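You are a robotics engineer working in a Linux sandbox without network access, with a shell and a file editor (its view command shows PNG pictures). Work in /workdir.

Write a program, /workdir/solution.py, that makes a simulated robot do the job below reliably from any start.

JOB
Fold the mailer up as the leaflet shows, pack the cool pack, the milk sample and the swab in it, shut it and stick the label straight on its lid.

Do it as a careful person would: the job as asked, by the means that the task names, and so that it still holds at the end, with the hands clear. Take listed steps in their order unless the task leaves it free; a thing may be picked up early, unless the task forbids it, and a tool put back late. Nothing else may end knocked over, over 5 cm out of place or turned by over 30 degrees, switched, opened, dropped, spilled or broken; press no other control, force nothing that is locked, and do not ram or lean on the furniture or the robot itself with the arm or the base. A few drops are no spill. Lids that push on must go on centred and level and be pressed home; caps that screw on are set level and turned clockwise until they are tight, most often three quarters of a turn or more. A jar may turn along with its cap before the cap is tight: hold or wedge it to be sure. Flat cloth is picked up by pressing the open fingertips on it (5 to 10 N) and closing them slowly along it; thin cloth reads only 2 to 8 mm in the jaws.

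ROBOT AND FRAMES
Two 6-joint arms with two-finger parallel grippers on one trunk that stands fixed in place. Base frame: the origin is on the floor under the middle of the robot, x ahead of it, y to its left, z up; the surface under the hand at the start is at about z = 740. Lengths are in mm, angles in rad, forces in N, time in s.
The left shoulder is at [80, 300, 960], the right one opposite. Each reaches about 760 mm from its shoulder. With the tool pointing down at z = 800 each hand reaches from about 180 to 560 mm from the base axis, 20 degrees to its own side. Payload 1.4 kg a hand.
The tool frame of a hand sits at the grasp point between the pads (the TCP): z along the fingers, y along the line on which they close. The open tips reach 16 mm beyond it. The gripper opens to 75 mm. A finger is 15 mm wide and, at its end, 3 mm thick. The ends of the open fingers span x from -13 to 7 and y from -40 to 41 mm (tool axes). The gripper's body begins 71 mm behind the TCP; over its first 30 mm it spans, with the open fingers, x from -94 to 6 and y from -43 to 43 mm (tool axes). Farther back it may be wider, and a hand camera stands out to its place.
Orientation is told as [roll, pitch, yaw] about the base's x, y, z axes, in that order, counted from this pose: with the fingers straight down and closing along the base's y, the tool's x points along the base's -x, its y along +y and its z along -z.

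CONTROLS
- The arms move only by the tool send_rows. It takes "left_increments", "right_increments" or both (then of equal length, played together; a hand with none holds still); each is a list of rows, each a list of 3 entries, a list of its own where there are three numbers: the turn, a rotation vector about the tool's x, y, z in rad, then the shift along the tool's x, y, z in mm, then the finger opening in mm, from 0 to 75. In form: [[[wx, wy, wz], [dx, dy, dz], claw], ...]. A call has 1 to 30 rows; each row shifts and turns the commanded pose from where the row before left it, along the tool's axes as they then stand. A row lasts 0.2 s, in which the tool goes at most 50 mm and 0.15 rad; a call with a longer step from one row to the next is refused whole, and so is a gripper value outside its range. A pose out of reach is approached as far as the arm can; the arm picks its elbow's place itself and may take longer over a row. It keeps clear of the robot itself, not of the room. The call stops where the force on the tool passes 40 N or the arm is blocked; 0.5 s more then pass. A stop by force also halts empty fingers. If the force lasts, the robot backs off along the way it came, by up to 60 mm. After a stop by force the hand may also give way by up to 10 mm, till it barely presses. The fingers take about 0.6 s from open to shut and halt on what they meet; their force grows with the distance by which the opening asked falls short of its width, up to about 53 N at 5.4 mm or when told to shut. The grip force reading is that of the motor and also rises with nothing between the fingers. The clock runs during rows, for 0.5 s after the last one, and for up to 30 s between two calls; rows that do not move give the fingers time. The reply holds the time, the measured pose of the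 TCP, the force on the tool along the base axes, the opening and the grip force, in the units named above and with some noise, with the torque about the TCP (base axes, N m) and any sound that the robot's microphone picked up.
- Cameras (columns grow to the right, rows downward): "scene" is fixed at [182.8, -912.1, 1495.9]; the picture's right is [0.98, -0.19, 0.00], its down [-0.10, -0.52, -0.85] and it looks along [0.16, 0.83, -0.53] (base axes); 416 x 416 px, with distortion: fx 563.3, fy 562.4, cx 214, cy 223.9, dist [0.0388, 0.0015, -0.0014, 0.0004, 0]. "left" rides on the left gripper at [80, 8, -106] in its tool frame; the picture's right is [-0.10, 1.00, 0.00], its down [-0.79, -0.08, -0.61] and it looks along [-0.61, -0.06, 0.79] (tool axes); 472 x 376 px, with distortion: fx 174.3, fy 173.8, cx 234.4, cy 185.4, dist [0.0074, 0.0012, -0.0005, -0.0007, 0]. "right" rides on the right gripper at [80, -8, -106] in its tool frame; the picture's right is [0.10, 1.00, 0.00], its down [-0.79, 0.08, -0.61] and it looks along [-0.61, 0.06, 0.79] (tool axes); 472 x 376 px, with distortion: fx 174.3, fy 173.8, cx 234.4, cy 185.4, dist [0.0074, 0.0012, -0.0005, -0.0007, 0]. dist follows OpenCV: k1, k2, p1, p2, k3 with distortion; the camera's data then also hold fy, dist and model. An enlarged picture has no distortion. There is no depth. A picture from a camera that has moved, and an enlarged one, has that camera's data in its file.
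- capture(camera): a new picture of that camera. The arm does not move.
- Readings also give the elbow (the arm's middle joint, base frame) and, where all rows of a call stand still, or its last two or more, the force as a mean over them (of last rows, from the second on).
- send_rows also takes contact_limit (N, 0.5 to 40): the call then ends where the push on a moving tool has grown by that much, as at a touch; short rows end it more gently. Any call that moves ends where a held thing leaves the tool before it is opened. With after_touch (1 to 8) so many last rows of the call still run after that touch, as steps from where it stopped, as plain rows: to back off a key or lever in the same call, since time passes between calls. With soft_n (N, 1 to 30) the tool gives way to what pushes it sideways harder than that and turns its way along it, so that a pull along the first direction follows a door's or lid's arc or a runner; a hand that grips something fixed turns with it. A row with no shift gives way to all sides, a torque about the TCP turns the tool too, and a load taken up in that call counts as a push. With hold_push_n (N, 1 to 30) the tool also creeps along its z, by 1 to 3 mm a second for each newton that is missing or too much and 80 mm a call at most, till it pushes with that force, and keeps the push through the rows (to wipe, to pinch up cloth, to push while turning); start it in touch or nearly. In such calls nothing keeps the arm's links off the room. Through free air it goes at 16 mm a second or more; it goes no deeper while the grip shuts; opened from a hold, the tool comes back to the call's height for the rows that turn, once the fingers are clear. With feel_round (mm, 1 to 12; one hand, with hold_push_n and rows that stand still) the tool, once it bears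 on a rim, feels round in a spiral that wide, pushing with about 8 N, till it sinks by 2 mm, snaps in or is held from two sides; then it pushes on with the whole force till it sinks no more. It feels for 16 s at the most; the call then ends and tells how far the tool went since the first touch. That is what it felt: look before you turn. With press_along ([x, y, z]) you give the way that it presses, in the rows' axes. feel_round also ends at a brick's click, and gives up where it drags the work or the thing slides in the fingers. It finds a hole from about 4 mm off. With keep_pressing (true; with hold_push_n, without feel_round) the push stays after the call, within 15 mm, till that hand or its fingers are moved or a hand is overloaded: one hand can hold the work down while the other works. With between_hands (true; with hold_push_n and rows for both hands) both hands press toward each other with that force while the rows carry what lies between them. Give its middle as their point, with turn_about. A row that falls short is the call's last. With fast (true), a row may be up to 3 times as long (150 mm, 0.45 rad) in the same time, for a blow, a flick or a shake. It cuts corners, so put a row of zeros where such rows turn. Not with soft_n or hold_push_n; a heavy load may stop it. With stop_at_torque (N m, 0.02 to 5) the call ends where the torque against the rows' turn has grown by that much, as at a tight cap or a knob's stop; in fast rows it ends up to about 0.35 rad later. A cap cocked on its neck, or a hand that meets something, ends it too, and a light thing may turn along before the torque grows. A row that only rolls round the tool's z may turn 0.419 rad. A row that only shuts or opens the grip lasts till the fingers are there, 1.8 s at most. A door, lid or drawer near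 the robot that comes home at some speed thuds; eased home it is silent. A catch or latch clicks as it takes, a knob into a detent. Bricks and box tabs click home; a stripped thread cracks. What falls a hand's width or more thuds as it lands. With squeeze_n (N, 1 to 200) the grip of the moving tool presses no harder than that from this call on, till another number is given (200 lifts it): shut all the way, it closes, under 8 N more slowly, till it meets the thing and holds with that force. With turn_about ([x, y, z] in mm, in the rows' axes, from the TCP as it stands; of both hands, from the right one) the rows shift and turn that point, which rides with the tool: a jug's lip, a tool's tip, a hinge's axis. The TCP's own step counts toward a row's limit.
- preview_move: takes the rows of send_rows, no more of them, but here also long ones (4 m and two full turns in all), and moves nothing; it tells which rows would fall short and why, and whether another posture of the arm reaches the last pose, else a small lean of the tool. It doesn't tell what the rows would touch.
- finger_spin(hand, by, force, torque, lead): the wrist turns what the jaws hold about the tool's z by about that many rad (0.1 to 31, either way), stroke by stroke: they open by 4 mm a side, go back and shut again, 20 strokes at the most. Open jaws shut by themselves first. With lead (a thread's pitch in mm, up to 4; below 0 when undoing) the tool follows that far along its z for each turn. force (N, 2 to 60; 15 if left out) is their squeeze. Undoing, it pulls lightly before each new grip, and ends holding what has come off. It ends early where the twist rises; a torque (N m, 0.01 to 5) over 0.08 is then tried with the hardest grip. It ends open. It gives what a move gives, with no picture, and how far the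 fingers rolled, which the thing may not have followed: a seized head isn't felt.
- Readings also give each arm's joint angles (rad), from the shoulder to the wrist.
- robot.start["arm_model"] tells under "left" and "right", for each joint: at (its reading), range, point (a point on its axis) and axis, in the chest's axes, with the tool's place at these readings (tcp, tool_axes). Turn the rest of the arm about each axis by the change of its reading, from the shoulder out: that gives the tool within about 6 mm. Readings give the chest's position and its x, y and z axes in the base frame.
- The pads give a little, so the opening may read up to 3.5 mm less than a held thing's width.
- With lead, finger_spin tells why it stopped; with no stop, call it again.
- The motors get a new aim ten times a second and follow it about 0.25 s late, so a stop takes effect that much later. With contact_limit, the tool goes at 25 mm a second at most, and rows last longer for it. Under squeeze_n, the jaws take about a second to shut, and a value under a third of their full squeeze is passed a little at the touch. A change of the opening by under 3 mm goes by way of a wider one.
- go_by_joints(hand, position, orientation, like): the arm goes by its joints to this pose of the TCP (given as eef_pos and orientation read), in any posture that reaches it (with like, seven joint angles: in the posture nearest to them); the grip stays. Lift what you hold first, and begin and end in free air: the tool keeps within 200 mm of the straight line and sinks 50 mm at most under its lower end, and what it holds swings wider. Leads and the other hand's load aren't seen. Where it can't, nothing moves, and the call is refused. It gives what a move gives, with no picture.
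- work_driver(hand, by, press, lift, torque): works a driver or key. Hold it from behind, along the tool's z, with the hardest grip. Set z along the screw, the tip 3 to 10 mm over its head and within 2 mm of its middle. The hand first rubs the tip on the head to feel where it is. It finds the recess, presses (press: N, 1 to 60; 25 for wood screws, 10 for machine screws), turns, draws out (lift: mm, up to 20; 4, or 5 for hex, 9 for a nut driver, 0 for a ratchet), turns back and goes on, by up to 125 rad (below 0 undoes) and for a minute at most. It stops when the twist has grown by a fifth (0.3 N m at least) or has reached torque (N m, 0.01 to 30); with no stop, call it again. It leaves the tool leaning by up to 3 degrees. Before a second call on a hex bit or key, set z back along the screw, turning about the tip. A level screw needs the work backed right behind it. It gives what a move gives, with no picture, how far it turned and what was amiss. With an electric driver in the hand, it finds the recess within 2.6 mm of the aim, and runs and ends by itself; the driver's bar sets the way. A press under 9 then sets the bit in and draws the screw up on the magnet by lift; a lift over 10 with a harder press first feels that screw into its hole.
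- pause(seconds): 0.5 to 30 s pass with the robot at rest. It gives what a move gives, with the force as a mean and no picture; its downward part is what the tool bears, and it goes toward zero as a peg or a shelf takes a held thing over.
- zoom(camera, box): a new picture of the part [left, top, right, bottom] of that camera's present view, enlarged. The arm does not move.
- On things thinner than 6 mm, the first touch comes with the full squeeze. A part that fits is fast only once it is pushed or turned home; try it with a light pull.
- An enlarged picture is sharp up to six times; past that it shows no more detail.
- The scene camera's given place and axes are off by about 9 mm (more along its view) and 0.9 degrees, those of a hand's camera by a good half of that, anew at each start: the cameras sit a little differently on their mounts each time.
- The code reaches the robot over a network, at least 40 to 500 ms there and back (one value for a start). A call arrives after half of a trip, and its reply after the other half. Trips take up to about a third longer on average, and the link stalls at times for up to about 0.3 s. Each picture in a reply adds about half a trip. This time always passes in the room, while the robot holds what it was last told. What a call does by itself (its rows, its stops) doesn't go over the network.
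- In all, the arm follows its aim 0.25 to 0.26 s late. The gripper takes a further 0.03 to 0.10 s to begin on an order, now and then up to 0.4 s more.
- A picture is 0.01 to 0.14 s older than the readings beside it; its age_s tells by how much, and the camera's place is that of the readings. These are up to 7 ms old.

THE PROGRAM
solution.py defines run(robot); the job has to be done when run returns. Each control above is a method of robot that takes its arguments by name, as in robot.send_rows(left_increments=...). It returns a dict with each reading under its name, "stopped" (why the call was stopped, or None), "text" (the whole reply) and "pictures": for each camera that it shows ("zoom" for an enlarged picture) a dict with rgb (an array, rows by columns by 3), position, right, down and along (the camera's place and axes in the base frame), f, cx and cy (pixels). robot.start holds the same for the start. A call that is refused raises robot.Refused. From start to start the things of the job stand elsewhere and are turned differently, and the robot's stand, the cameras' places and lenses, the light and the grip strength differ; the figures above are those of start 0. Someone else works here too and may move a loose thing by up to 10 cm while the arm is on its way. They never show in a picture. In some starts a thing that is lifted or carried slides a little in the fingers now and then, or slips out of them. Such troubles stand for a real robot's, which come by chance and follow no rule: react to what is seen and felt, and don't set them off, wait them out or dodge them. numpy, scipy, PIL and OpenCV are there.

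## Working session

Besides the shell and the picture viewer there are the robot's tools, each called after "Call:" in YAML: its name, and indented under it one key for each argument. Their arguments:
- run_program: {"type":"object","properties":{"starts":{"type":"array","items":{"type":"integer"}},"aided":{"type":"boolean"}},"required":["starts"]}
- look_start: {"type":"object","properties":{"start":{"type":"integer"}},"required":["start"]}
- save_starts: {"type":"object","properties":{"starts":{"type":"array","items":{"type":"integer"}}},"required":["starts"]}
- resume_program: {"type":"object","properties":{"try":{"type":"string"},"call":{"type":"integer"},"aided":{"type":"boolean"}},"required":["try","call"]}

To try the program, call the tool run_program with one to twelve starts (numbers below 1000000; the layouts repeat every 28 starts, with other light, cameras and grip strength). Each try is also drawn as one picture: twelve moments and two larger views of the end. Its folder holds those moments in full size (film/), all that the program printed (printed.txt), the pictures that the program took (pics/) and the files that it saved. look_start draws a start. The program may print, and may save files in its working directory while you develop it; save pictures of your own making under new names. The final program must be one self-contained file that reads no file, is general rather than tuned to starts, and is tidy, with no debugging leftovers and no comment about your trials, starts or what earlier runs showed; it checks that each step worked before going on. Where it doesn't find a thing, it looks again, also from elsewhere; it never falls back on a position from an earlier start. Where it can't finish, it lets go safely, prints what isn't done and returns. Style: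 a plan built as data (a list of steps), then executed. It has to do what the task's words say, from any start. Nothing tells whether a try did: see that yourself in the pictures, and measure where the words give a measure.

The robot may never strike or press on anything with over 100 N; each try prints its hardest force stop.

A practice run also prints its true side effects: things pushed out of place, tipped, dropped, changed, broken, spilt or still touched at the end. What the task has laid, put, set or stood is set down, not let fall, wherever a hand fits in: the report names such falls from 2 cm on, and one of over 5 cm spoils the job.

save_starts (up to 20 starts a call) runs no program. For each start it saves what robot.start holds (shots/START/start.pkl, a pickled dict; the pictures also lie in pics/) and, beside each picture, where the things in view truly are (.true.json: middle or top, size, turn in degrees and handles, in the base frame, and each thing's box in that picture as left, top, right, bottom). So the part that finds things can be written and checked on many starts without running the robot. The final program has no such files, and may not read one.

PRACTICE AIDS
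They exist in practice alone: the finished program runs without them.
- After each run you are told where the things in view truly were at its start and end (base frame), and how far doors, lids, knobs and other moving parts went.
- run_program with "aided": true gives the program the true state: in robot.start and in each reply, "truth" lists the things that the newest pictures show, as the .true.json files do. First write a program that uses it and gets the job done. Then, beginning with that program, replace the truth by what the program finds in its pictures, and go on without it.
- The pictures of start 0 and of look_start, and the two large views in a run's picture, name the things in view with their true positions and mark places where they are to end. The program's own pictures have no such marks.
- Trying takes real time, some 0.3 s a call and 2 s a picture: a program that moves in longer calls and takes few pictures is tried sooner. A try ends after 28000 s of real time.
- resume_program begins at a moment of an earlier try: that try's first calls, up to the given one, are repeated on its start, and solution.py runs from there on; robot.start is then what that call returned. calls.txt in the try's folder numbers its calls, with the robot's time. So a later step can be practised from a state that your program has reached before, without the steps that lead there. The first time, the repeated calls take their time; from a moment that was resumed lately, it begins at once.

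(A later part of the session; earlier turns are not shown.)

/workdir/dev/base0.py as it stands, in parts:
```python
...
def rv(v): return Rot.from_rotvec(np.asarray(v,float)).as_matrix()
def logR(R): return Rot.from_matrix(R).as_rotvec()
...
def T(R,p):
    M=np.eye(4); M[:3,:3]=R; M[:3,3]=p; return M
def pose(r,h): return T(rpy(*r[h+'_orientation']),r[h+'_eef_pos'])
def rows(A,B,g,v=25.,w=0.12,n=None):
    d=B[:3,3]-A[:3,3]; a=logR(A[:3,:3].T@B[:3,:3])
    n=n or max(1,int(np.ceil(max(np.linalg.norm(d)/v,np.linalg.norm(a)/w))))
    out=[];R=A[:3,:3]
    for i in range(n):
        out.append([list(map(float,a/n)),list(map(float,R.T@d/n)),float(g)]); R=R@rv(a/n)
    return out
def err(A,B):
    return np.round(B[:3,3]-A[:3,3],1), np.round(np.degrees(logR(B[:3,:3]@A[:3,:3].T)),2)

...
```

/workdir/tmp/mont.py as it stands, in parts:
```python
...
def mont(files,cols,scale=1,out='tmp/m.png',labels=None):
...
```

View /workdir/tmp/m1.png

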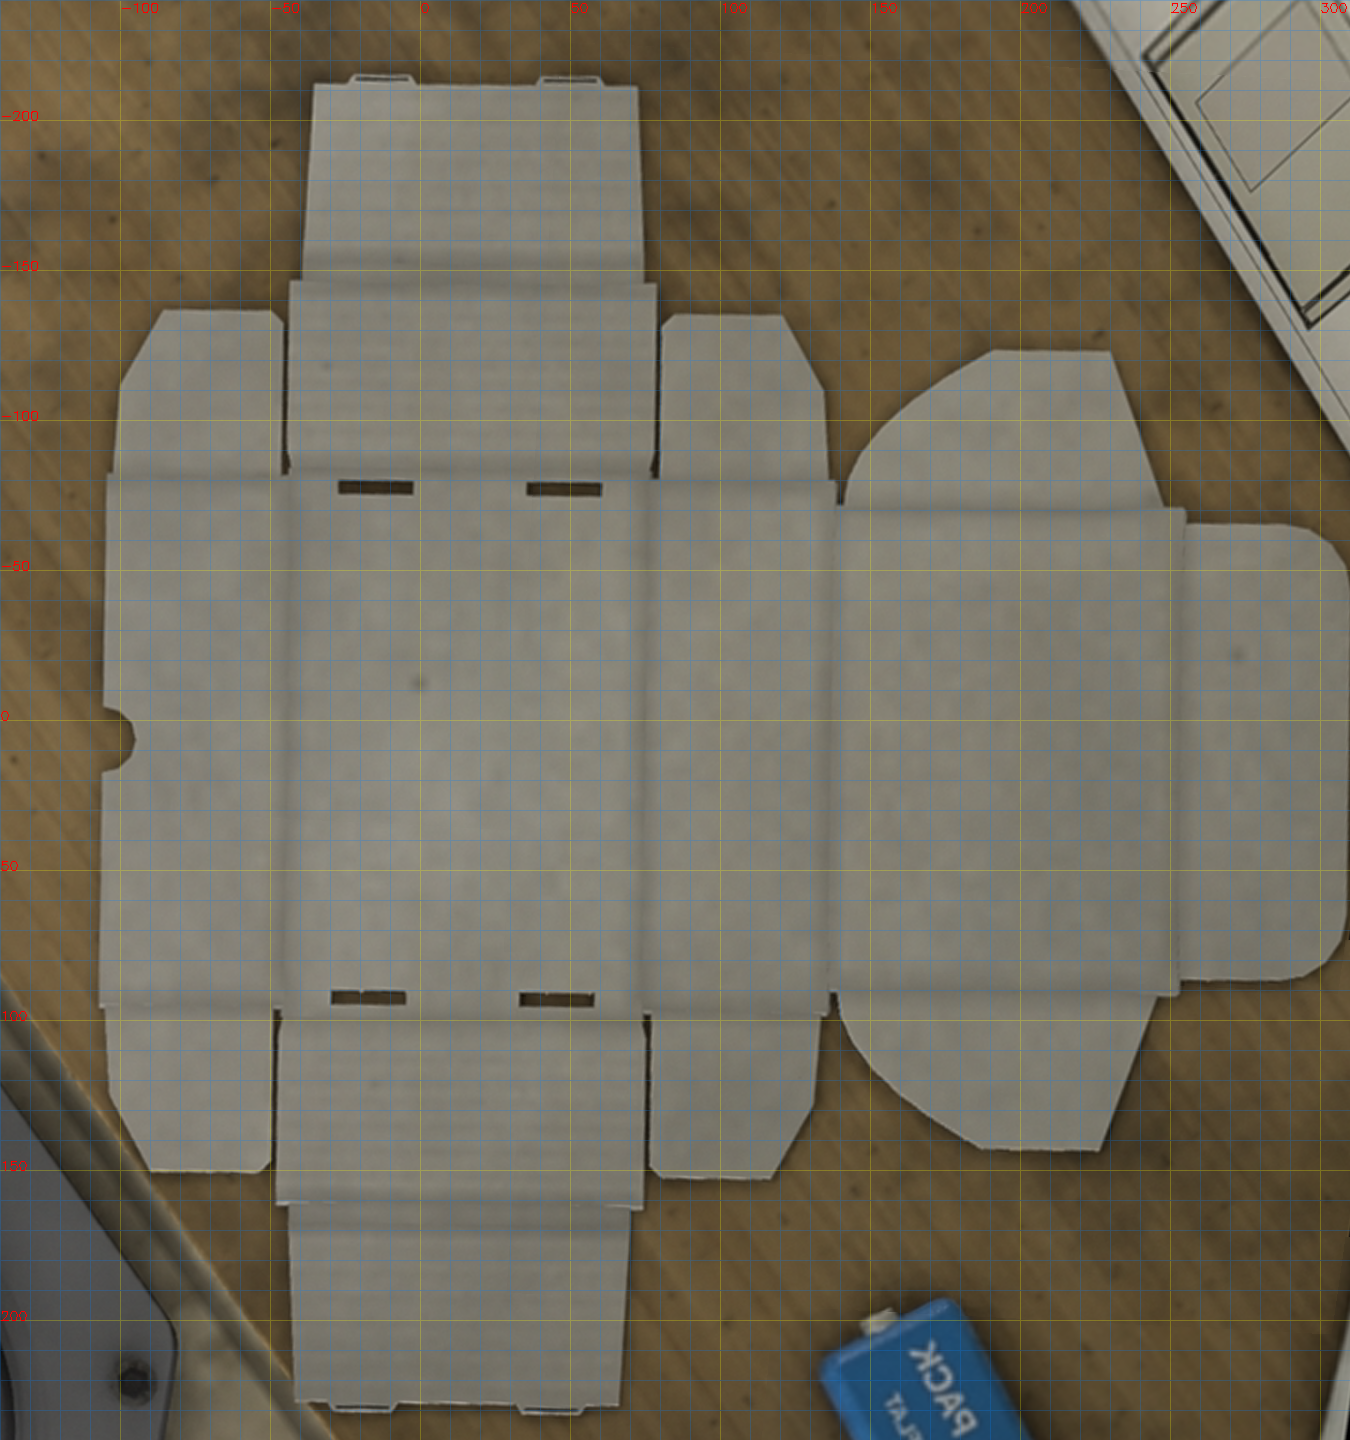

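View /workdir/tmp/m2.png

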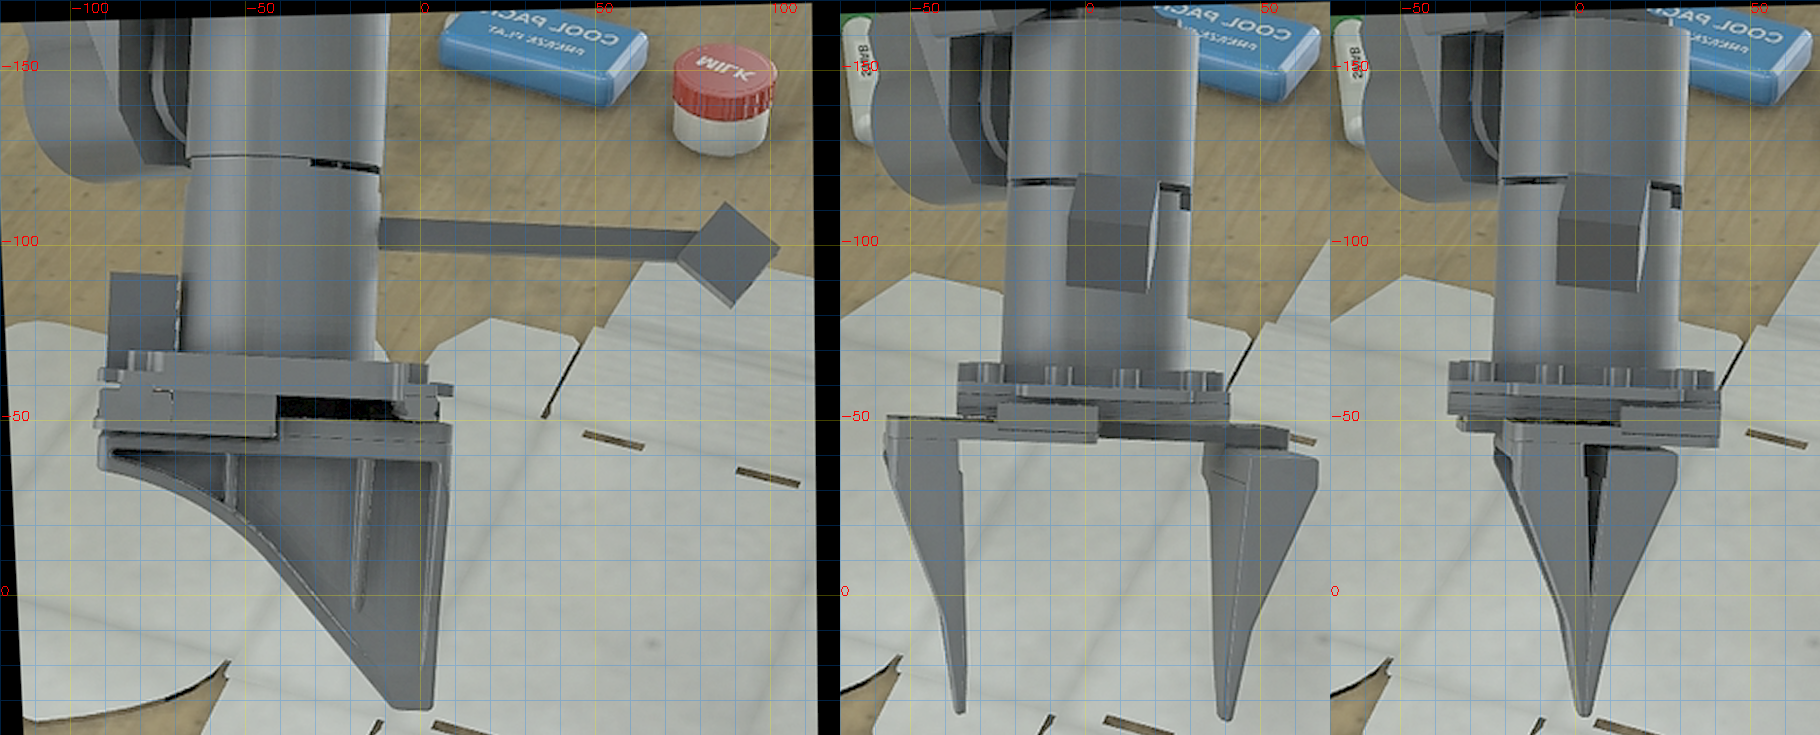

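```bash
cd /workdir; cat > dev/vis0.py <<'E'
from base0 import *
from scipy.ndimage import map_coordinates, gaussian_filter
class Cam:
    def __init__(s,p):
        R=np.array([p['right'],p['down'],p['along']]).T; u,_,vt=np.linalg.svd(R)
        s.M=T(u@vt,p['position']); s.f=np.array([p['f'],p.get('fy',p['f'])]); s.c=np.array([p['cx'],p['cy']]); s.d=p.get('dist',np.zeros(5)); s.rgb=p['rgb']
    def project(s,P,M=None):
        M=s.M if M is None else M
        Q=(P-M[:3,3])@M[:3,:3]; z=np.maximum(Q[...,2],1.); x=Q[...,0]/z; y=Q[...,1]/z; r=np.minimum(x*x+y*y,4)
        k1,k2,p1,p2,k3=s.d; k=1+r*(k1+r*(k2+r*k3))
        return np.stack([x*k+2*p1*x*y+p2*(r+2*x*x),y*k+p1*(r+2*y*y)+2*p2*x*y],-1)*s.f+s.c
HALF=[(-109,0),(-110.5,5.5),(-114.5,9.5),(-120,11),(-120,88.5),(-118,88.5),(-116,119),(-101.5,143.5),(-66,143.5),(-62,139.5),(-61,139.5),(-61,152.5),(-57,152.5),(-54,219.5),(54,219.5),(57,152.5),(61,152.5),(61,139.5),(62,139.5),(66,143.5),(101.5,143.5),(116,119),(118,88.5),(122,88.5),(122,81),(124.5,81),(126.5,90),(131,99),(141,110),(156,122),(175,132.5),(213.5,132.5),(231,81),(238.5,81),(238.5,76),(273,76),(281,74.5),(288,70),(292.5,63),(294,55),(294,0)]
OUT=np.array(HALF+[(u,-v) for u,v in HALF[-2:0:-1]],float)
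def samples(poly,step=6,minlen=7):
    P=[];D=[]
    for a,b in zip(poly,np.roll(poly,-1,0)):
        L=np.linalg.norm(b-a)
        if L<minlen: continue
        n=max(1,int(L/step))
        for t in (np.arange(n)+.5)/n: P.append(a+t*(b-a)); D.append((b-a)/L)
    return np.array(P),np.array(D)
def delta(x): return T(rv(x[:3]),x[3:6])
def truth_pose(things):
    loc={'mailer':(0,0),'mailer front wall':(-59,0),'mailer back wall':(59,0),'mailer lid':(120,0),'mailer tuck flap':(235,0)}
    for n,s in(('left',1),('right',-1)):
        loc.update({f'mailer {n} outer wall':(0,90.6*s),f'mailer {n} wall top':(0,151.3*s),f'mailer {n} inner wall':(0,158.8*s),f'mailer {n} front ear':(-89.7,87.6*s),f'mailer {n} back ear':(89.7,87.6*s)})
    A=np.array([loc[t['name']] for t in things if t['name'] in loc]); B=np.array([t.get('pivot',t.get('centre'))[:2] for t in things if t['name'] in loc])
    a=A-A.mean(0); b=B-B.mean(0); th=np.arctan2((a[:,0]*b[:,1]-a[:,1]*b[:,0]).sum(),(a*b).sum())
    R=rv([0,0,th]); return T(R,np.r_[B.mean(0)-R[:2,:2]@A.mean(0),740])
def fit_cam(cam,B,M0=None,dbg=None,prior=(0.1,20)):
    p,d=samples(OUT); P=np.c_[p,np.full(len(p),2.8)]@B[:3,:3].T+B[:3,3]; N=np.c_[-d[:,1],d[:,0],0*d[:,0]]@B[:3,:3].T; D=np.c_[d,0*d[:,0]]@B[:3,:3].T
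    rgb=cam.rgb.astype('f4'); F=np.log(rgb[...,2]+15); H,W=F.shape; sc=cam.f[0]/174
    M=cam.M.copy() if M0 is None else M0.copy()
    wood=gaussian_filter((rgb[...,0]-rgb[...,2])/(rgb[...,0]+rgb[...,2]+10),1)
    def at(F,q): return map_coordinates(F,[q[...,1],q[...,0]],order=1,mode='nearest')
    def ins(q): return (q[...,0]>2)&(q[...,0]<W-3)&(q[...,1]>2)&(q[...,1]<H-3)
    if M0 is None:
        G=gaussian_filter(F,1.5*sc); best=(-1,)
        for rz in np.arange(-.08,.081,.02):
            M1=M@delta([0,0,rz,0,0,0]); q=cam.project(P,M1); n=cam.project(P+N,M1)-q; t=cam.project(P+D,M1)-q
            nn=np.c_[-t[:,1],t[:,0]]; nn*=np.sign((nn*n).sum(1))[:,None]/np.linalg.norm(nn,axis=1)[:,None]
            for rx in np.arange(-.12,.121,.015):
              for ry in np.arange(-.12,.121,.015):
                M2=M@delta([rx,ry,rz,0,0,0]); q=cam.project(P[::2],M2); a=q+nn[::2]*3*sc
                s=(np.clip(at(G,q-nn[::2]*3*sc)-at(G,a),-.3,.6)*ins(q)*(at(wood,a)>.15)).sum()
                if s>best[0]: best=(s,M2)
        M=best[1]
    for rng in [8,6,4,3,2,2]:
        G=gaussian_filter(F,max(.6,rng*sc/5))
        q=cam.project(P,M); n=cam.project(P+N,M)-q; t=cam.project(P+D,M)-q
        nn=np.c_[-t[:,1],t[:,0]]; nn*=np.sign((nn*n).sum(1))[:,None]/np.linalg.norm(nn,axis=1)[:,None]
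        s=np.arange(-rng*sc,rng*sc+.01,.25); Q=q[:,None]+s[None,:,None]*nn[:,None]
        g=at(G,Q-.75*nn[:,None])-at(G,Q+.75*nn[:,None]); k=g.argmax(1); i=np.arange(len(k)); e=Q[i,k]
        ok=ins(e)&(k>0)&(k<len(s)-1)&(at(F,e-3*nn)-at(F,e+3*nn)>.25)&(at(wood,e+4*nn)-at(wood,e-4*nn)>.08)&(((P-M[:3,3])@M[:3,2])>20)
        if ok.sum()<15: return None
        for it in range(3):
            f=lambda M:((cam.project(P[ok],M)-e[ok])*nn[ok]).sum(1)
            r=f(M); J=np.array([(f(M@delta(np.eye(6)[j]*1e-3))-r)/1e-3 for j in range(6)]).T
            w=1/(1+(r/(rng*sc/4))**2); A=J.T@(J*w[:,None])+np.diag([1/prior[0]**2]*3+[1/prior[1]**2]*3)
            M=M@delta(-np.linalg.solve(A,J.T@(w*r)))
    if dbg is not None:
        im=cv2.resize(cam.rgb[:,:,::-1],None,fx=2,fy=2,interpolation=cv2.INTER_CUBIC)
        for a,o in zip(cam.project(P,M),ok):
            if abs(a).max()<2000: cv2.circle(im,tuple(np.round(a*2+.5).astype(int)),1,(0,255,0) if o else (0,0,255),-1)
        dbg.append(im)
    return M,ok.sum(),np.sqrt(np.median(r**2))*1.48,A,(ok,r)
def tips(cam):
    """tool pose of camera as given"""
E
cat > tmp/b.py <<'E'
import sys,pickle,json; sys.path.insert(0,'/workdir/dev'); sys.path.insert(0,'tmp')
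from vis0 import *; from mont import *
np.set_printoptions(precision=1,suppress=True)
dbg=[]
for s in range(0,28,2):
    d=pickle.load(open(f'/workdir/shots/{s}/start.pkl','rb'))
    Th={}
    for c in ['scene','left','right']:
        for t in json.load(open(f'/workdir/shots/{s}/pics/000_{c}.true.json'))['things']: Th[t['name']]=t
    B=truth_pose(list(Th.values()))
    for h in ['right']:
        cam=Cam(d['pictures'][h]); o=fit_cam(cam,B,dbg=dbg)
        if o is None: continue
        Mt=pose(d,h); X=np.linalg.inv(Mt)@cam.M
        print(s,h,o[1],round(o[2],2),'cam',err(cam.M,o[0]),'tcp',err(Mt,o[0]@np.linalg.inv(X)))
mont(dbg[:4],2,1,'tmp/m1.png')
E
python3 tmp/b.py
```

```text
0 right 175 0.35 cam (array([1.5, 3. , 3. ]), array([-2.8, -0.7, -3.7])) tcp (array([ 3. , -7.4,  3.8]), array([-2.8, -0.7, -3.7]))
2 right 178 0.35 cam (array([-2.7,  6.2,  0.1]), array([-2.3, -1.8, -1.4])) tcp (array([0.8, 0. , 2.6]), array([-2.3, -1.8, -1.4]))
4 right 187 0.33 cam (array([ -4.5, -10.1,   3.5]), array([-2.1,  0.4,  2.9])) tcp (array([-5.7, -9.9,  2.6]), array([-2.1,  0.4,  2.9]))
6 right 205 0.36 cam (array([-6.7,  8.3, -8.1]), array([ 0.9, -2.9, -2.1])) tcp (array([-1. ,  6.9, -3.7]), array([ 0.9, -2.9, -2.1]))
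8 right 178 0.36 cam (array([-2.2,  6.5, -4.7]), array([-1.4, -3.3,  1.3])) tcp (array([ 3.6,  5.8, -0.1]), array([-1.4, -3.3,  1.3]))
10 right 182 0.35 cam (array([-1.6, -6.4,  8.7]), array([-0.1, -0. ,  1. ])) tcp (array([-1.7, -5.2,  8.7]), array([-0.1, -0. ,  1. ]))
12 right 139 0.34 cam (array([  1. ,   2.5, -18.6]), array([ 1.1, -1.6, -2.6])) tcp (array([  4.2,   0.7, -16.2]), array([ 1.1, -1.6, -2.6]))
14 right 197 0.36 cam (array([-1.7, -2.4,  0.8]), array([-2.2, -0.1,  1.2])) tcp (array([-1.6, -4.9,  0.7]), array([-2.2, -0.1,  1.2]))
16 right 186 0.35 cam (array([ -7.5,   7.3, -10.6]), array([ 0.3, -3.6, -1.7])) tcp (array([-0.7,  5.4, -5.3]), array([ 0.3, -3.6, -1.7]))
18 right 210 0.37 cam (array([-5.9, -5.1,  2.2]), array([-0.2,  0.6, -1. ])) tcp (array([-6.9, -6.7,  1.3]), array([-0.2,  0.6, -1. ]))
20 right 188 0.36 cam (array([-5.9, -2.9,  8.7]), array([-1.9, -0.6, -1.8])) tcp (array([-4.6, -8.9,  9.3]), array([-1.9, -0.6, -1.8]))
22 right 169 0.33 cam (array([-12.5,   4.5,   4.6]), array([ 1.2, -0.3, -1.4])) tcp (array([-11.6,   4.8,   5.3]), array([ 1.2, -0.3, -1.4]))
24 right 189 0.36 cam (array([-3.1, -0.2, -1.5]), array([ 0.5, -1.7,  1.1])) tcp (array([-0.2,  2.2,  0.9]), array([ 0.5, -1.7,  1.1]))
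26 right 202 0.36 cam (array([-8.3, -0.2,  3. ]), array([-1.8, -1.3,  0.9])) tcp (array([-5.9, -2.2,  4.7]), array([-1.8, -1.3,  0.9]))
```

View /workdir/tmp/m1.png

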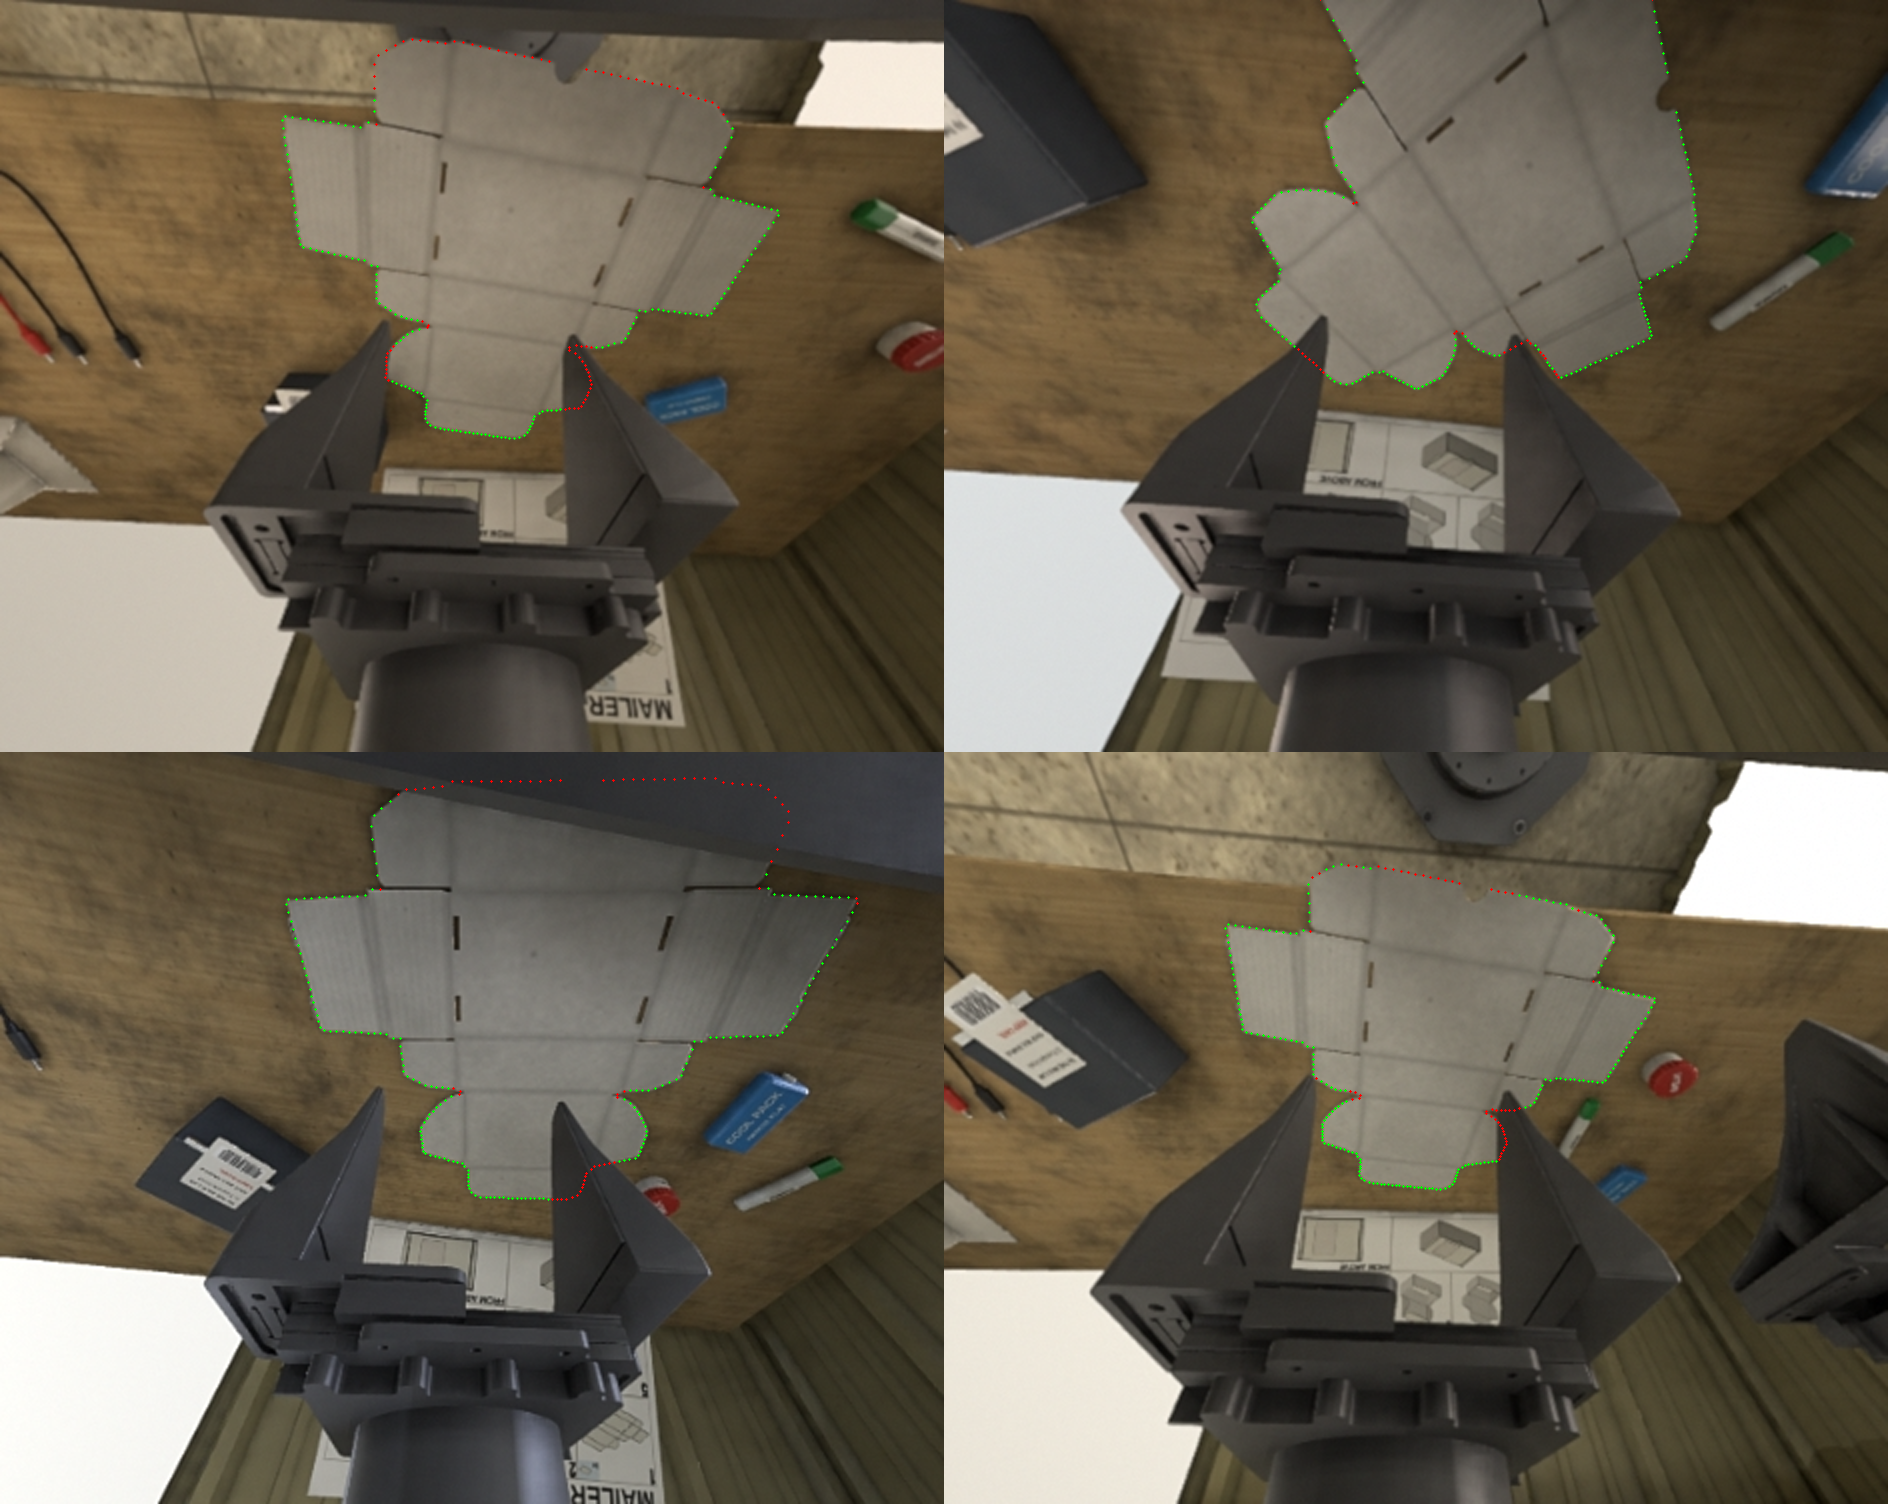

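```bash
cd /workdir; cat > solution.py <<'E'
import sys,os,pickle; sys.path.insert(0,'/workdir/dev')
from vis0 import *
def run(robot):
    r=robot.start; cmd={h:pose(r,h) for h in('left','right')}
    log=[]; last=[r]; B=truth_pose(r['truth'])
    X={h:np.linalg.inv(pose(r,h))@Cam(r['pictures'][h]).M for h in cmd}; cam=Cam(r['pictures']['left'])
    def path_ok(h,A,B):
        a=logR(A[:3,:3].T@B[:3,:3])
        return all(ik(h,T(A[:3,:3]@rv(a*t),A[:3,3]*(1-t)+B[:3,3]*t))[1]>0.03 for t in np.linspace(.1,1,10))
    def go(h,B,g=75,**k):
        R=rows(cmd[h],B,g,40,.14)+[[[0,0,0],[0,0,0],g]]
        for i in range(0,len(R),30):
            r=robot.send_rows(**{h+'_increments':R[i:i+30]},**k)
        cmd[h]=B; last[0]=r
        e=err(B,pose(r,h))
        if r['stopped'] or np.abs(e[0]).max()>6: print(h,r['text'],B[:3,3],e); cmd[h]=pose(r,h)
    rng=np.random.default_rng(1)
    P=np.c_[OUT,0*OUT[:,0]]@B[:3,:3].T+B[:3,3]
    for h,o in(('right','left'),('left','right')):
        s=SIDE[o]
        go(o,T(rpy(0,0,0),[280,420*s,960]))
        n=0
        while n<22:
            p=B[:3,3]+[rng.uniform(-100,160),rng.uniform(-160,160),rng.uniform(60,200)]
            az=np.arctan2(p[1]+300*s,p[0]-60)
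            t=rng.normal(0,.35,2)
            M=T(rv([t[0],t[1],0])@rpy(0,0,az+rng.uniform(-1.6,1.6)),p)
            if ik(h,M)[1]<.15 or not path_ok(h,cmd[h],M) or np.hypot(*t)>.8: continue
            C=M@X[h]; q=cam.project(P,C)
            if C[2,3]<850 or C[0,3]<200 or (M@[-44,0,-166,1])[0]<240 or (M@[-94,0,-50,1])[2]<790 or ((q[:,0]>0)&(q[:,0]<472)&(q[:,1]>0)&(q[:,1]<230)).mean()<.6: continue
            go(h,M,0 if n%2 else 75); n+=1
            log.append((h,robot.capture(camera=h),last[0]))
    pickle.dump((B,robot.start,log),open('log.pkl','wb'))
E
```

```text
(no output)
```

Call:
run_program:
  starts: [10,22,12,19]
  aided: true

```text
start 10: the program ran to its end; ended at 158 s after 90 calls; force stops 0; side effects: none; picture: runs/007_start10/film.png
truly, at the start (base frame, mm): mailer middle [320.0, -18.0, 741.0], turned -105.0 degrees; cool pack middle [420.0, 240.0, 750.0], turned 73.0 degrees; mailer inside top [324.0, -19.0, 743.0], turned -105.0 degrees; milk sample middle [519.0, 135.0, 757.0], turned -55.0 degrees; swab middle [599.0, 239.0, 748.0], turned -113.0 degrees; label middle [535.0, -385.0, 815.0], turned -75.0 degrees; mailer right outer wall middle [289.0, -135.0, 741.0], turned to -0.0 degrees (shut 90.0, open 0.0); mailer right wall top middle [280.0, -168.0, 741.0], turned to 0.0 degrees (shut 90.0, open 0.0); mailer right back ear middle [376.0, -150.0, 741.0], turned to 0.0 degrees (shut 90.0, open 0.0); mailer right inner wall middle [271.0, -200.0, 741.0], turned to 0.0 degrees (shut 90.0, open 0.0); mailer right front ear middle [206.0, -105.0, 741.0], turned to -0.0 degrees (shut 90.0, open 0.0); mailer back wall middle [407.0, -41.0, 741.0], turned to -0.0 degrees (shut 90.0, open 0.0); mailer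 front wall middle [234.0, 5.0, 741.0], turned to 0.0 degrees (shut 90.0, open 0.0); mailer right lid wing middle [466.0, -163.0, 741.0], turned to 0.0 degrees (shut 90.0, open 0.0); mailer left front ear middle [264.0, 115.0, 741.0], turned to -0.0 degrees (shut 90.0, open 0.0); mailer lid middle [492.0, -64.0, 741.0], turned to -0.0 degrees (shut 90.0, open 0.0)
truly, at the end (base frame, mm): mailer middle [320.0, -18.0, 741.0], turned -105.0 degrees; cool pack middle [420.0, 240.0, 750.0], turned 73.0 degrees; mailer inside top [324.0, -19.0, 743.0], turned -105.0 degrees; milk sample middle [519.0, 135.0, 757.0], turned -55.0 degrees; swab middle [599.0, 239.0, 748.0], turned -113.0 degrees; label middle [535.0, -385.0, 815.0], turned -75.0 degrees; mailer left front ear middle [264.0, 115.0, 741.0], turned to -0.0 degrees (shut 90.0, open 0.0); mailer left outer wall middle [351.0, 100.0, 741.0], turned to -0.0 degrees (shut 90.0, open 0.0); mailer left wall top middle [360.0, 132.0, 741.0], turned to 0.0 degrees (shut 90.0, open 0.0); mailer left inner wall middle [369.0, 164.0, 741.0], turned to 0.0 degrees (shut 90.0, open 0.0); mailer front wall middle [234.0, 5.0, 741.0], turned to 0.0 degrees (shut 90.0, open 0.0); mailer left back ear middle [435.0, 69.0, 741.0], turned to 0.0 degrees (shut 90.0, open 0.0); mailer back wall middle [407.0, -41.0, 741.0], turned to -0.0 degrees (shut 90.0, open 0.0); mailer right front ear middle [206.0, -105.0, 741.0], turned to -0.0 degrees (shut 90.0, open 0.0); mailer left lid wing middle [519.0, 35.0, 741.0], turned to 0.0 degrees (shut 90.0, open 0.0); mailer right outer wall middle [289.0, -135.0, 741.0], turned to -0.0 degrees (shut 90.0, open 0.0)
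truly, parts that move: mailer right outer wall turns from 90 (shut) to 0 (open) degrees: -0 at the start, -0 to -0 on the way, -0 at the end; mailer right wall top turns from 90 (shut) to 0 (open) degrees: 0 at the start, 0 to 0 on the way, 0 at the end; mailer right back ear turns from 90 (shut) to 0 (open) degrees: 0 at the start, 0 to 0 on the way, 0 at the end; mailer right inner wall turns from 90 (shut) to 0 (open) degrees: 0 at the start, 0 to 0 on the way, 0 at the end; mailer right front ear turns from 90 (shut) to 0 (open) degrees: -0 at the start, -0 to -0 on the way, -0 at the end; mailer back wall turns from 90 (shut) to 0 (open) degrees: -0 at the start, -0 to -0 on the way, -0 at the end; mailer front wall turns from 90 (shut) to 0 (open) degrees: 0 at the start, 0 to 0 on the way, 0 at the end; mailer right lid wing turns from 90 (shut) to 0 (open) degrees: 0 at the start, 0 to 0 on the way, 0 at the end

start 22: the program ran to its end; ended at 129 s after 90 calls; force stops 0; side effects: none; picture: runs/007_start22/film.png
truly, at the start (base frame, mm): mailer middle [349.0, -43.0, 741.0], turned -87.0 degrees; cool pack middle [464.0, 271.0, 750.0], turned -148.0 degrees; mailer inside top [353.0, -42.0, 743.0], turned -87.0 degrees; milk sample middle [408.0, 379.0, 757.0], turned -151.0 degrees; swab middle [607.0, 174.0, 748.0], turned -168.0 degrees; label middle [401.0, -408.0, 815.0], turned -126.0 degrees; mailer left inner wall middle [339.0, 146.0, 741.0], turned to 0.0 degrees (shut 90.0, open 0.0); mailer front wall middle [260.0, -47.0, 741.0], turned to -0.0 degrees (shut 90.0, open 0.0); mailer left wall top middle [341.0, 113.0, 741.0], turned to 0.0 degrees (shut 90.0, open 0.0); mailer right front ear middle [267.0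, -161.0, 741.0], turned to -0.0 degrees (shut 90.0, open 0.0); mailer left outer wall middle [343.0, 79.0, 741.0], turned to -0.0 degrees (shut 90.0, open 0.0); mailer left front ear middle [255.0, 66.0, 741.0], turned to -0.0 degrees (shut 90.0, open 0.0); mailer left back ear middle [431.0, 76.0, 741.0], turned to 0.0 degrees (shut 90.0, open 0.0); mailer right outer wall middle [355.0, -164.0, 741.0], turned to -0.0 degrees (shut 90.0, open 0.0); mailer right wall top middle [357.0, -198.0, 741.0], turned to 0.0 degrees (shut 90.0, open 0.0); mailer back wall middle [439.0, -38.0, 741.0], turned to -0.0 degrees (shut 90.0, open 0.0)
truly, at the end (base frame, mm): mailer middle [349.0, -43.0, 741.0], turned -87.0 degrees; cool pack middle [464.0, 271.0, 750.0], turned -148.0 degrees; mailer inside top [353.0, -42.0, 743.0], turned -87.0 degrees; swab middle [607.0, 174.0, 748.0], turned -168.0 degrees; label middle [401.0, -408.0, 815.0], turned -126.0 degrees; mailer back wall middle [439.0, -38.0, 741.0], turned to -0.0 degrees (shut 90.0, open 0.0); mailer left back ear middle [431.0, 76.0, 741.0], turned to 0.0 degrees (shut 90.0, open 0.0); mailer left outer wall middle [343.0, 79.0, 741.0], turned to -0.0 degrees (shut 90.0, open 0.0); mailer lid middle [526.0, -33.0, 741.0], turned to -0.0 degrees (shut 90.0, open 0.0); mailer right back ear middle [443.0, -151.0, 741.0], turned to 0.0 degrees (shut 90.0, open 0.0); mailer left wall top middle [341.0, 113.0, 741.0], turned to 0.0 degrees (shut 90.0, open 0.0); mailer left lid wing middle [522.0, 69.0, 741.0], turned to 0.0 degrees (shut 90.0, open 0.0); mailer front wall middle [260.0, -47.0, 741.0], turned to -0.0 degrees (shut 90.0, open 0.0); mailer right outer wall middle [355.0, -164.0, 741.0], turned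 to -0.0 degrees (shut 90.0, open 0.0); label feeder middle [432.0, -430.0, 777.0], turned -126.0 degrees; mailer left front ear middle [255.0, 66.0, 741.0], turned to -0.0 degrees (shut 90.0, open 0.0)
truly, parts that move: mailer left inner wall turns from 90 (shut) to 0 (open) degrees: 0 at the start, 0 to 0 on the way, 0 at the end; mailer front wall turns from 90 (shut) to 0 (open) degrees: -0 at the start, -0 to -0 on the way, -0 at the end; mailer left wall top turns from 90 (shut) to 0 (open) degrees: 0 at the start, 0 to 0 on the way, 0 at the end; mailer right front ear turns from 90 (shut) to 0 (open) degrees: -0 at the start, -0 to -0 on the way, -0 at the end; mailer left outer wall turns from 90 (shut) to 0 (open) degrees: -0 at the start, -0 to -0 on the way, -0 at the end; mailer left front ear turns from 90 (shut) to 0 (open) degrees: -0 at the start, -0 to -0 on the way, -0 at the end; mailer left back ear turns from 90 (shut) to 0 (open) degrees: 0 at the start, 0 to 0 on the way, 0 at the end; mailer right outer wall turns from 90 (shut) to 0 (open) degrees: -0 at the start, -0 to -0 on the way, -0 at the end

start 12: the program ran to its end; ended at 149 s after 90 calls; force stops 0; side effects: none; picture: runs/007_start12/film.png
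truly, at the start (base frame, mm): mailer middle [355.0, 21.0, 741.0], turned -73.0 degrees; cool pack middle [363.0, 416.0, 750.0], turned -104.0 degrees; mailer inside top [359.0, 22.0, 743.0], turned -73.0 degrees; milk sample middle [533.0, 256.0, 757.0], turned 48.0 degrees; swab middle [436.0, 261.0, 748.0], turned 73.0 degrees; label middle [440.0, -296.0, 815.0], turned -96.0 degrees; black lead middle [338.0, -480.0, 743.0]; mailer left inner wall middle [299.0, 201.0, 741.0], turned to 0.0 degrees (shut 90.0, open 0.0); mailer left wall top middle [309.0, 170.0, 741.0], turned to 0.0 degrees (shut 90.0, open 0.0); mailer left outer wall middle [319.0, 137.0, 741.0], turned to -0.0 degrees (shut 90.0, open 0.0); mailer left back ear middle [405.0, 156.0, 741.0], turned to 0.0 degrees (shut 90.0, open 0.0); black plug middle [457.0, -446.0, 746.0], turned -90.0 degrees; mailer left front ear middle [237.0, 104.0, 741.0], turned to -0.0 degrees (shut 90.0, open 0.0); label feeder middle [478.0, -300.0, 777.0], turned -96.0 degrees; red lead middle [338.0, -590.0, 743.0]; black plug middle [457.0, -514.0, 746.0], turned -90.0 degrees
truly, at the end (base frame, mm): mailer middle [355.0, 21.0, 741.0], turned -73.0 degrees; cool pack middle [363.0, 416.0, 750.0], turned -104.0 degrees; mailer inside top [359.0, 22.0, 743.0], turned -73.0 degrees; milk sample middle [533.0, 256.0, 757.0], turned 48.0 degrees; swab middle [436.0, 261.0, 748.0], turned 73.0 degrees; label middle [440.0, -296.0, 815.0], turned -96.0 degrees; mailer front wall middle [269.0, -5.0, 741.0], turned to 0.0 degrees (shut 90.0, open 0.0); mailer right front ear middle [304.0, -114.0, 741.0], turned to -0.0 degrees (shut 90.0, open 0.0); mailer right outer wall middle [391.0, -95.0, 741.0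], turned to -0.0 degrees (shut 90.0, open 0.0); mailer right wall top middle [401.0, -127.0, 741.0], turned to 0.0 degrees (shut 90.0, open 0.0); mailer back wall middle [440.0, 48.0, 741.0], turned to -0.0 degrees (shut 90.0, open 0.0); mailer right back ear middle [473.0, -61.0, 741.0], turned to 0.0 degrees (shut 90.0, open 0.0); mailer right inner wall middle [410.0, -159.0, 741.0], turned to 0.0 degrees (shut 90.0, open 0.0); mailer left front ear middle [237.0, 104.0, 741.0], turned to -0.0 degrees (shut 90.0, open 0.0); mailer left outer wall middle [319.0, 137.0, 741.0], turned to -0.0 degrees (shut 90.0, open 0.0); black lead middle [338.0, -480.0, 743.0]
truly, parts that move: mailer left inner wall turns from 90 (shut) to 0 (open) degrees: 0 at the start, 0 to 0 on the way, 0 at the end; mailer left wall top turns from 90 (shut) to 0 (open) degrees: 0 at the start, 0 to 0 on the way, 0 at the end; mailer left outer wall turns from 90 (shut) to 0 (open) degrees: -0 at the start, -0 to -0 on the way, -0 at the end; mailer left back ear turns from 90 (shut) to 0 (open) degrees: 0 at the start, 0 to 0 on the way, 0 at the end; mailer left front ear turns from 90 (shut) to 0 (open) degrees: -0 at the start, -0 to -0 on the way, -0 at the end; mailer right inner wall turns from 90 (shut) to 0 (open) degrees: 0 at the start, 0 to 0 on the way, 0 at the end; mailer right front ear turns from 90 (shut) to 0 (open) degrees: -0 at the start, -0 to -0 on the way, -0 at the end; mailer right outer wall turns from 90 (shut) to 0 (open) degrees: -0 at the start, -0 to -0 on the way, -0 at the end

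start 19: the program ran to its end; ended at 129 s after 90 calls; force stops 0; side effects: none; picture: runs/007_start19/film.png
truly, at the start (base frame, mm): mailer middle [331.0, -69.0, 741.0], turned -103.0 degrees; cool pack middle [279.0, 256.0, 750.0], turned 86.0 degrees; mailer inside top [335.0, -70.0, 743.0], turned -103.0 degrees; milk sample middle [407.0, 241.0, 757.0], turned -34.0 degrees; swab middle [545.0, 206.0, 748.0], turned 131.0 degrees; label middle [422.0, -390.0, 815.0], turned -106.0 degrees; mailer front wall middle [244.0, -49.0, 741.0], turned to 0.0 degrees (shut 90.0, open 0.0); mailer right outer wall middle [304.0, -188.0, 741.0], turned to -0.0 degrees (shut 90.0, open 0.0); mailer back wall middle [419.0, -89.0, 741.0], turned to -0.0 degrees (shut 90.0, open 0.0); mailer right front ear middle [220.0, -160.0, 741.0], turned to -0.0 degrees (shut 90.0, open 0.0); mailer right wall top middle [297.0, -221.0, 741.0], turned to 0.0 degrees (shut 90.0, open 0.0); mailer right back ear middle [392.0, -200.0, 741.0], turned to 0.0 degrees (shut 90.0, open 0.0); mailer left inner wall middle [373.0, 115.0, 741.0], turned to 0.0 degrees (shut 90.0, open 0.0); mailer left front ear middle [271.0, 61.0, 741.0], turned to -0.0 degrees (shut 90.0, open 0.0); mailer left outer wall middle [358.0, 49.0, 741.0], turned to -0.0 degrees (shut 90.0, open 0.0); mailer left wall top middle [366.0, 82.0, 741.0], turned to 0.0 degrees (shut 90.0, open 0.0)
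truly, at the end (base frame, mm): mailer middle [331.0, -69.0, 741.0], turned -103.0 degrees; cool pack middle [279.0, 256.0, 750.0], turned 86.0 degrees; mailer inside top [335.0, -70.0, 743.0], turned -103.0 degrees; milk sample middle [407.0, 241.0, 757.0], turned -34.0 degrees; swab middle [545.0, 206.0, 748.0], turned 131.0 degrees; label middle [422.0, -390.0, 815.0], turned -106.0 degrees; mailer left outer wall middle [358.0, 49.0, 741.0], turned to -0.0 degrees (shut 90.0, open 0.0); mailer left wall top middle [366.0, 82.0, 741.0], turned to 0.0 degrees (shut 90.0, open 0.0); mailer left back ear middle [443.0, 22.0, 741.0], turned to 0.0 degrees (shut 90.0, open 0.0); mailer left inner wall middle [373.0, 115.0, 741.0], turned to 0.0 degrees (shut 90.0, open 0.0); mailer left front ear middle [271.0, 61.0, 741.0], turned to -0.0 degrees (shut 90.0, open 0.0); mailer back wall middle [419.0, -89.0, 741.0], turned to -0.0 degrees (shut 90.0, open 0.0); mailer left lid wing middle [528.0, -9.0, 741.0], turned to 0.0 degrees (shut 90.0, open 0.0); mailer front wall middle [244.0, -49.0, 741.0], turned to 0.0 degrees (shut 90.0, open 0.0); label feeder middle [458.0, -400.0, 777.0], turned -106.0 degrees; mailer lid middle [504.0, -109.0, 741.0], turned to -0.0 degrees (shut 90.0, open 0.0)
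truly, parts that move: mailer front wall turns from 90 (shut) to 0 (open) degrees: 0 at the start, 0 to 0 on the way, 0 at the end; mailer right outer wall turns from 90 (shut) to 0 (open) degrees: -0 at the start, -0 to -0 on the way, -0 at the end; mailer back wall turns from 90 (shut) to 0 (open) degrees: -0 at the start, -0 to -0 on the way, -0 at the end; mailer right front ear turns from 90 (shut) to 0 (open) degrees: -0 at the start, -0 to -0 on the way, -0 at the end; mailer right wall top turns from 90 (shut) to 0 (open) degrees: 0 at the start, 0 to 0 on the way, 0 at the end; mailer right back ear turns from 90 (shut) to 0 (open) degrees: 0 at the start, 0 to 0 on the way, 0 at the end; mailer left inner wall turns from 90 (shut) to 0 (open) degrees: 0 at the start, 0 to 0 on the way, 0 at the end; mailer left front ear turns from 90 (shut) to 0 (open) degrees: -0 at the start, -0 to -0 on the way, -0 at the end
```

```bash
cd /workdir; ls runs
```

```text
002_start1
004_start5
005_start15
006_start14
006_start15
007_start10
007_start12
007_start19
007_start22
```

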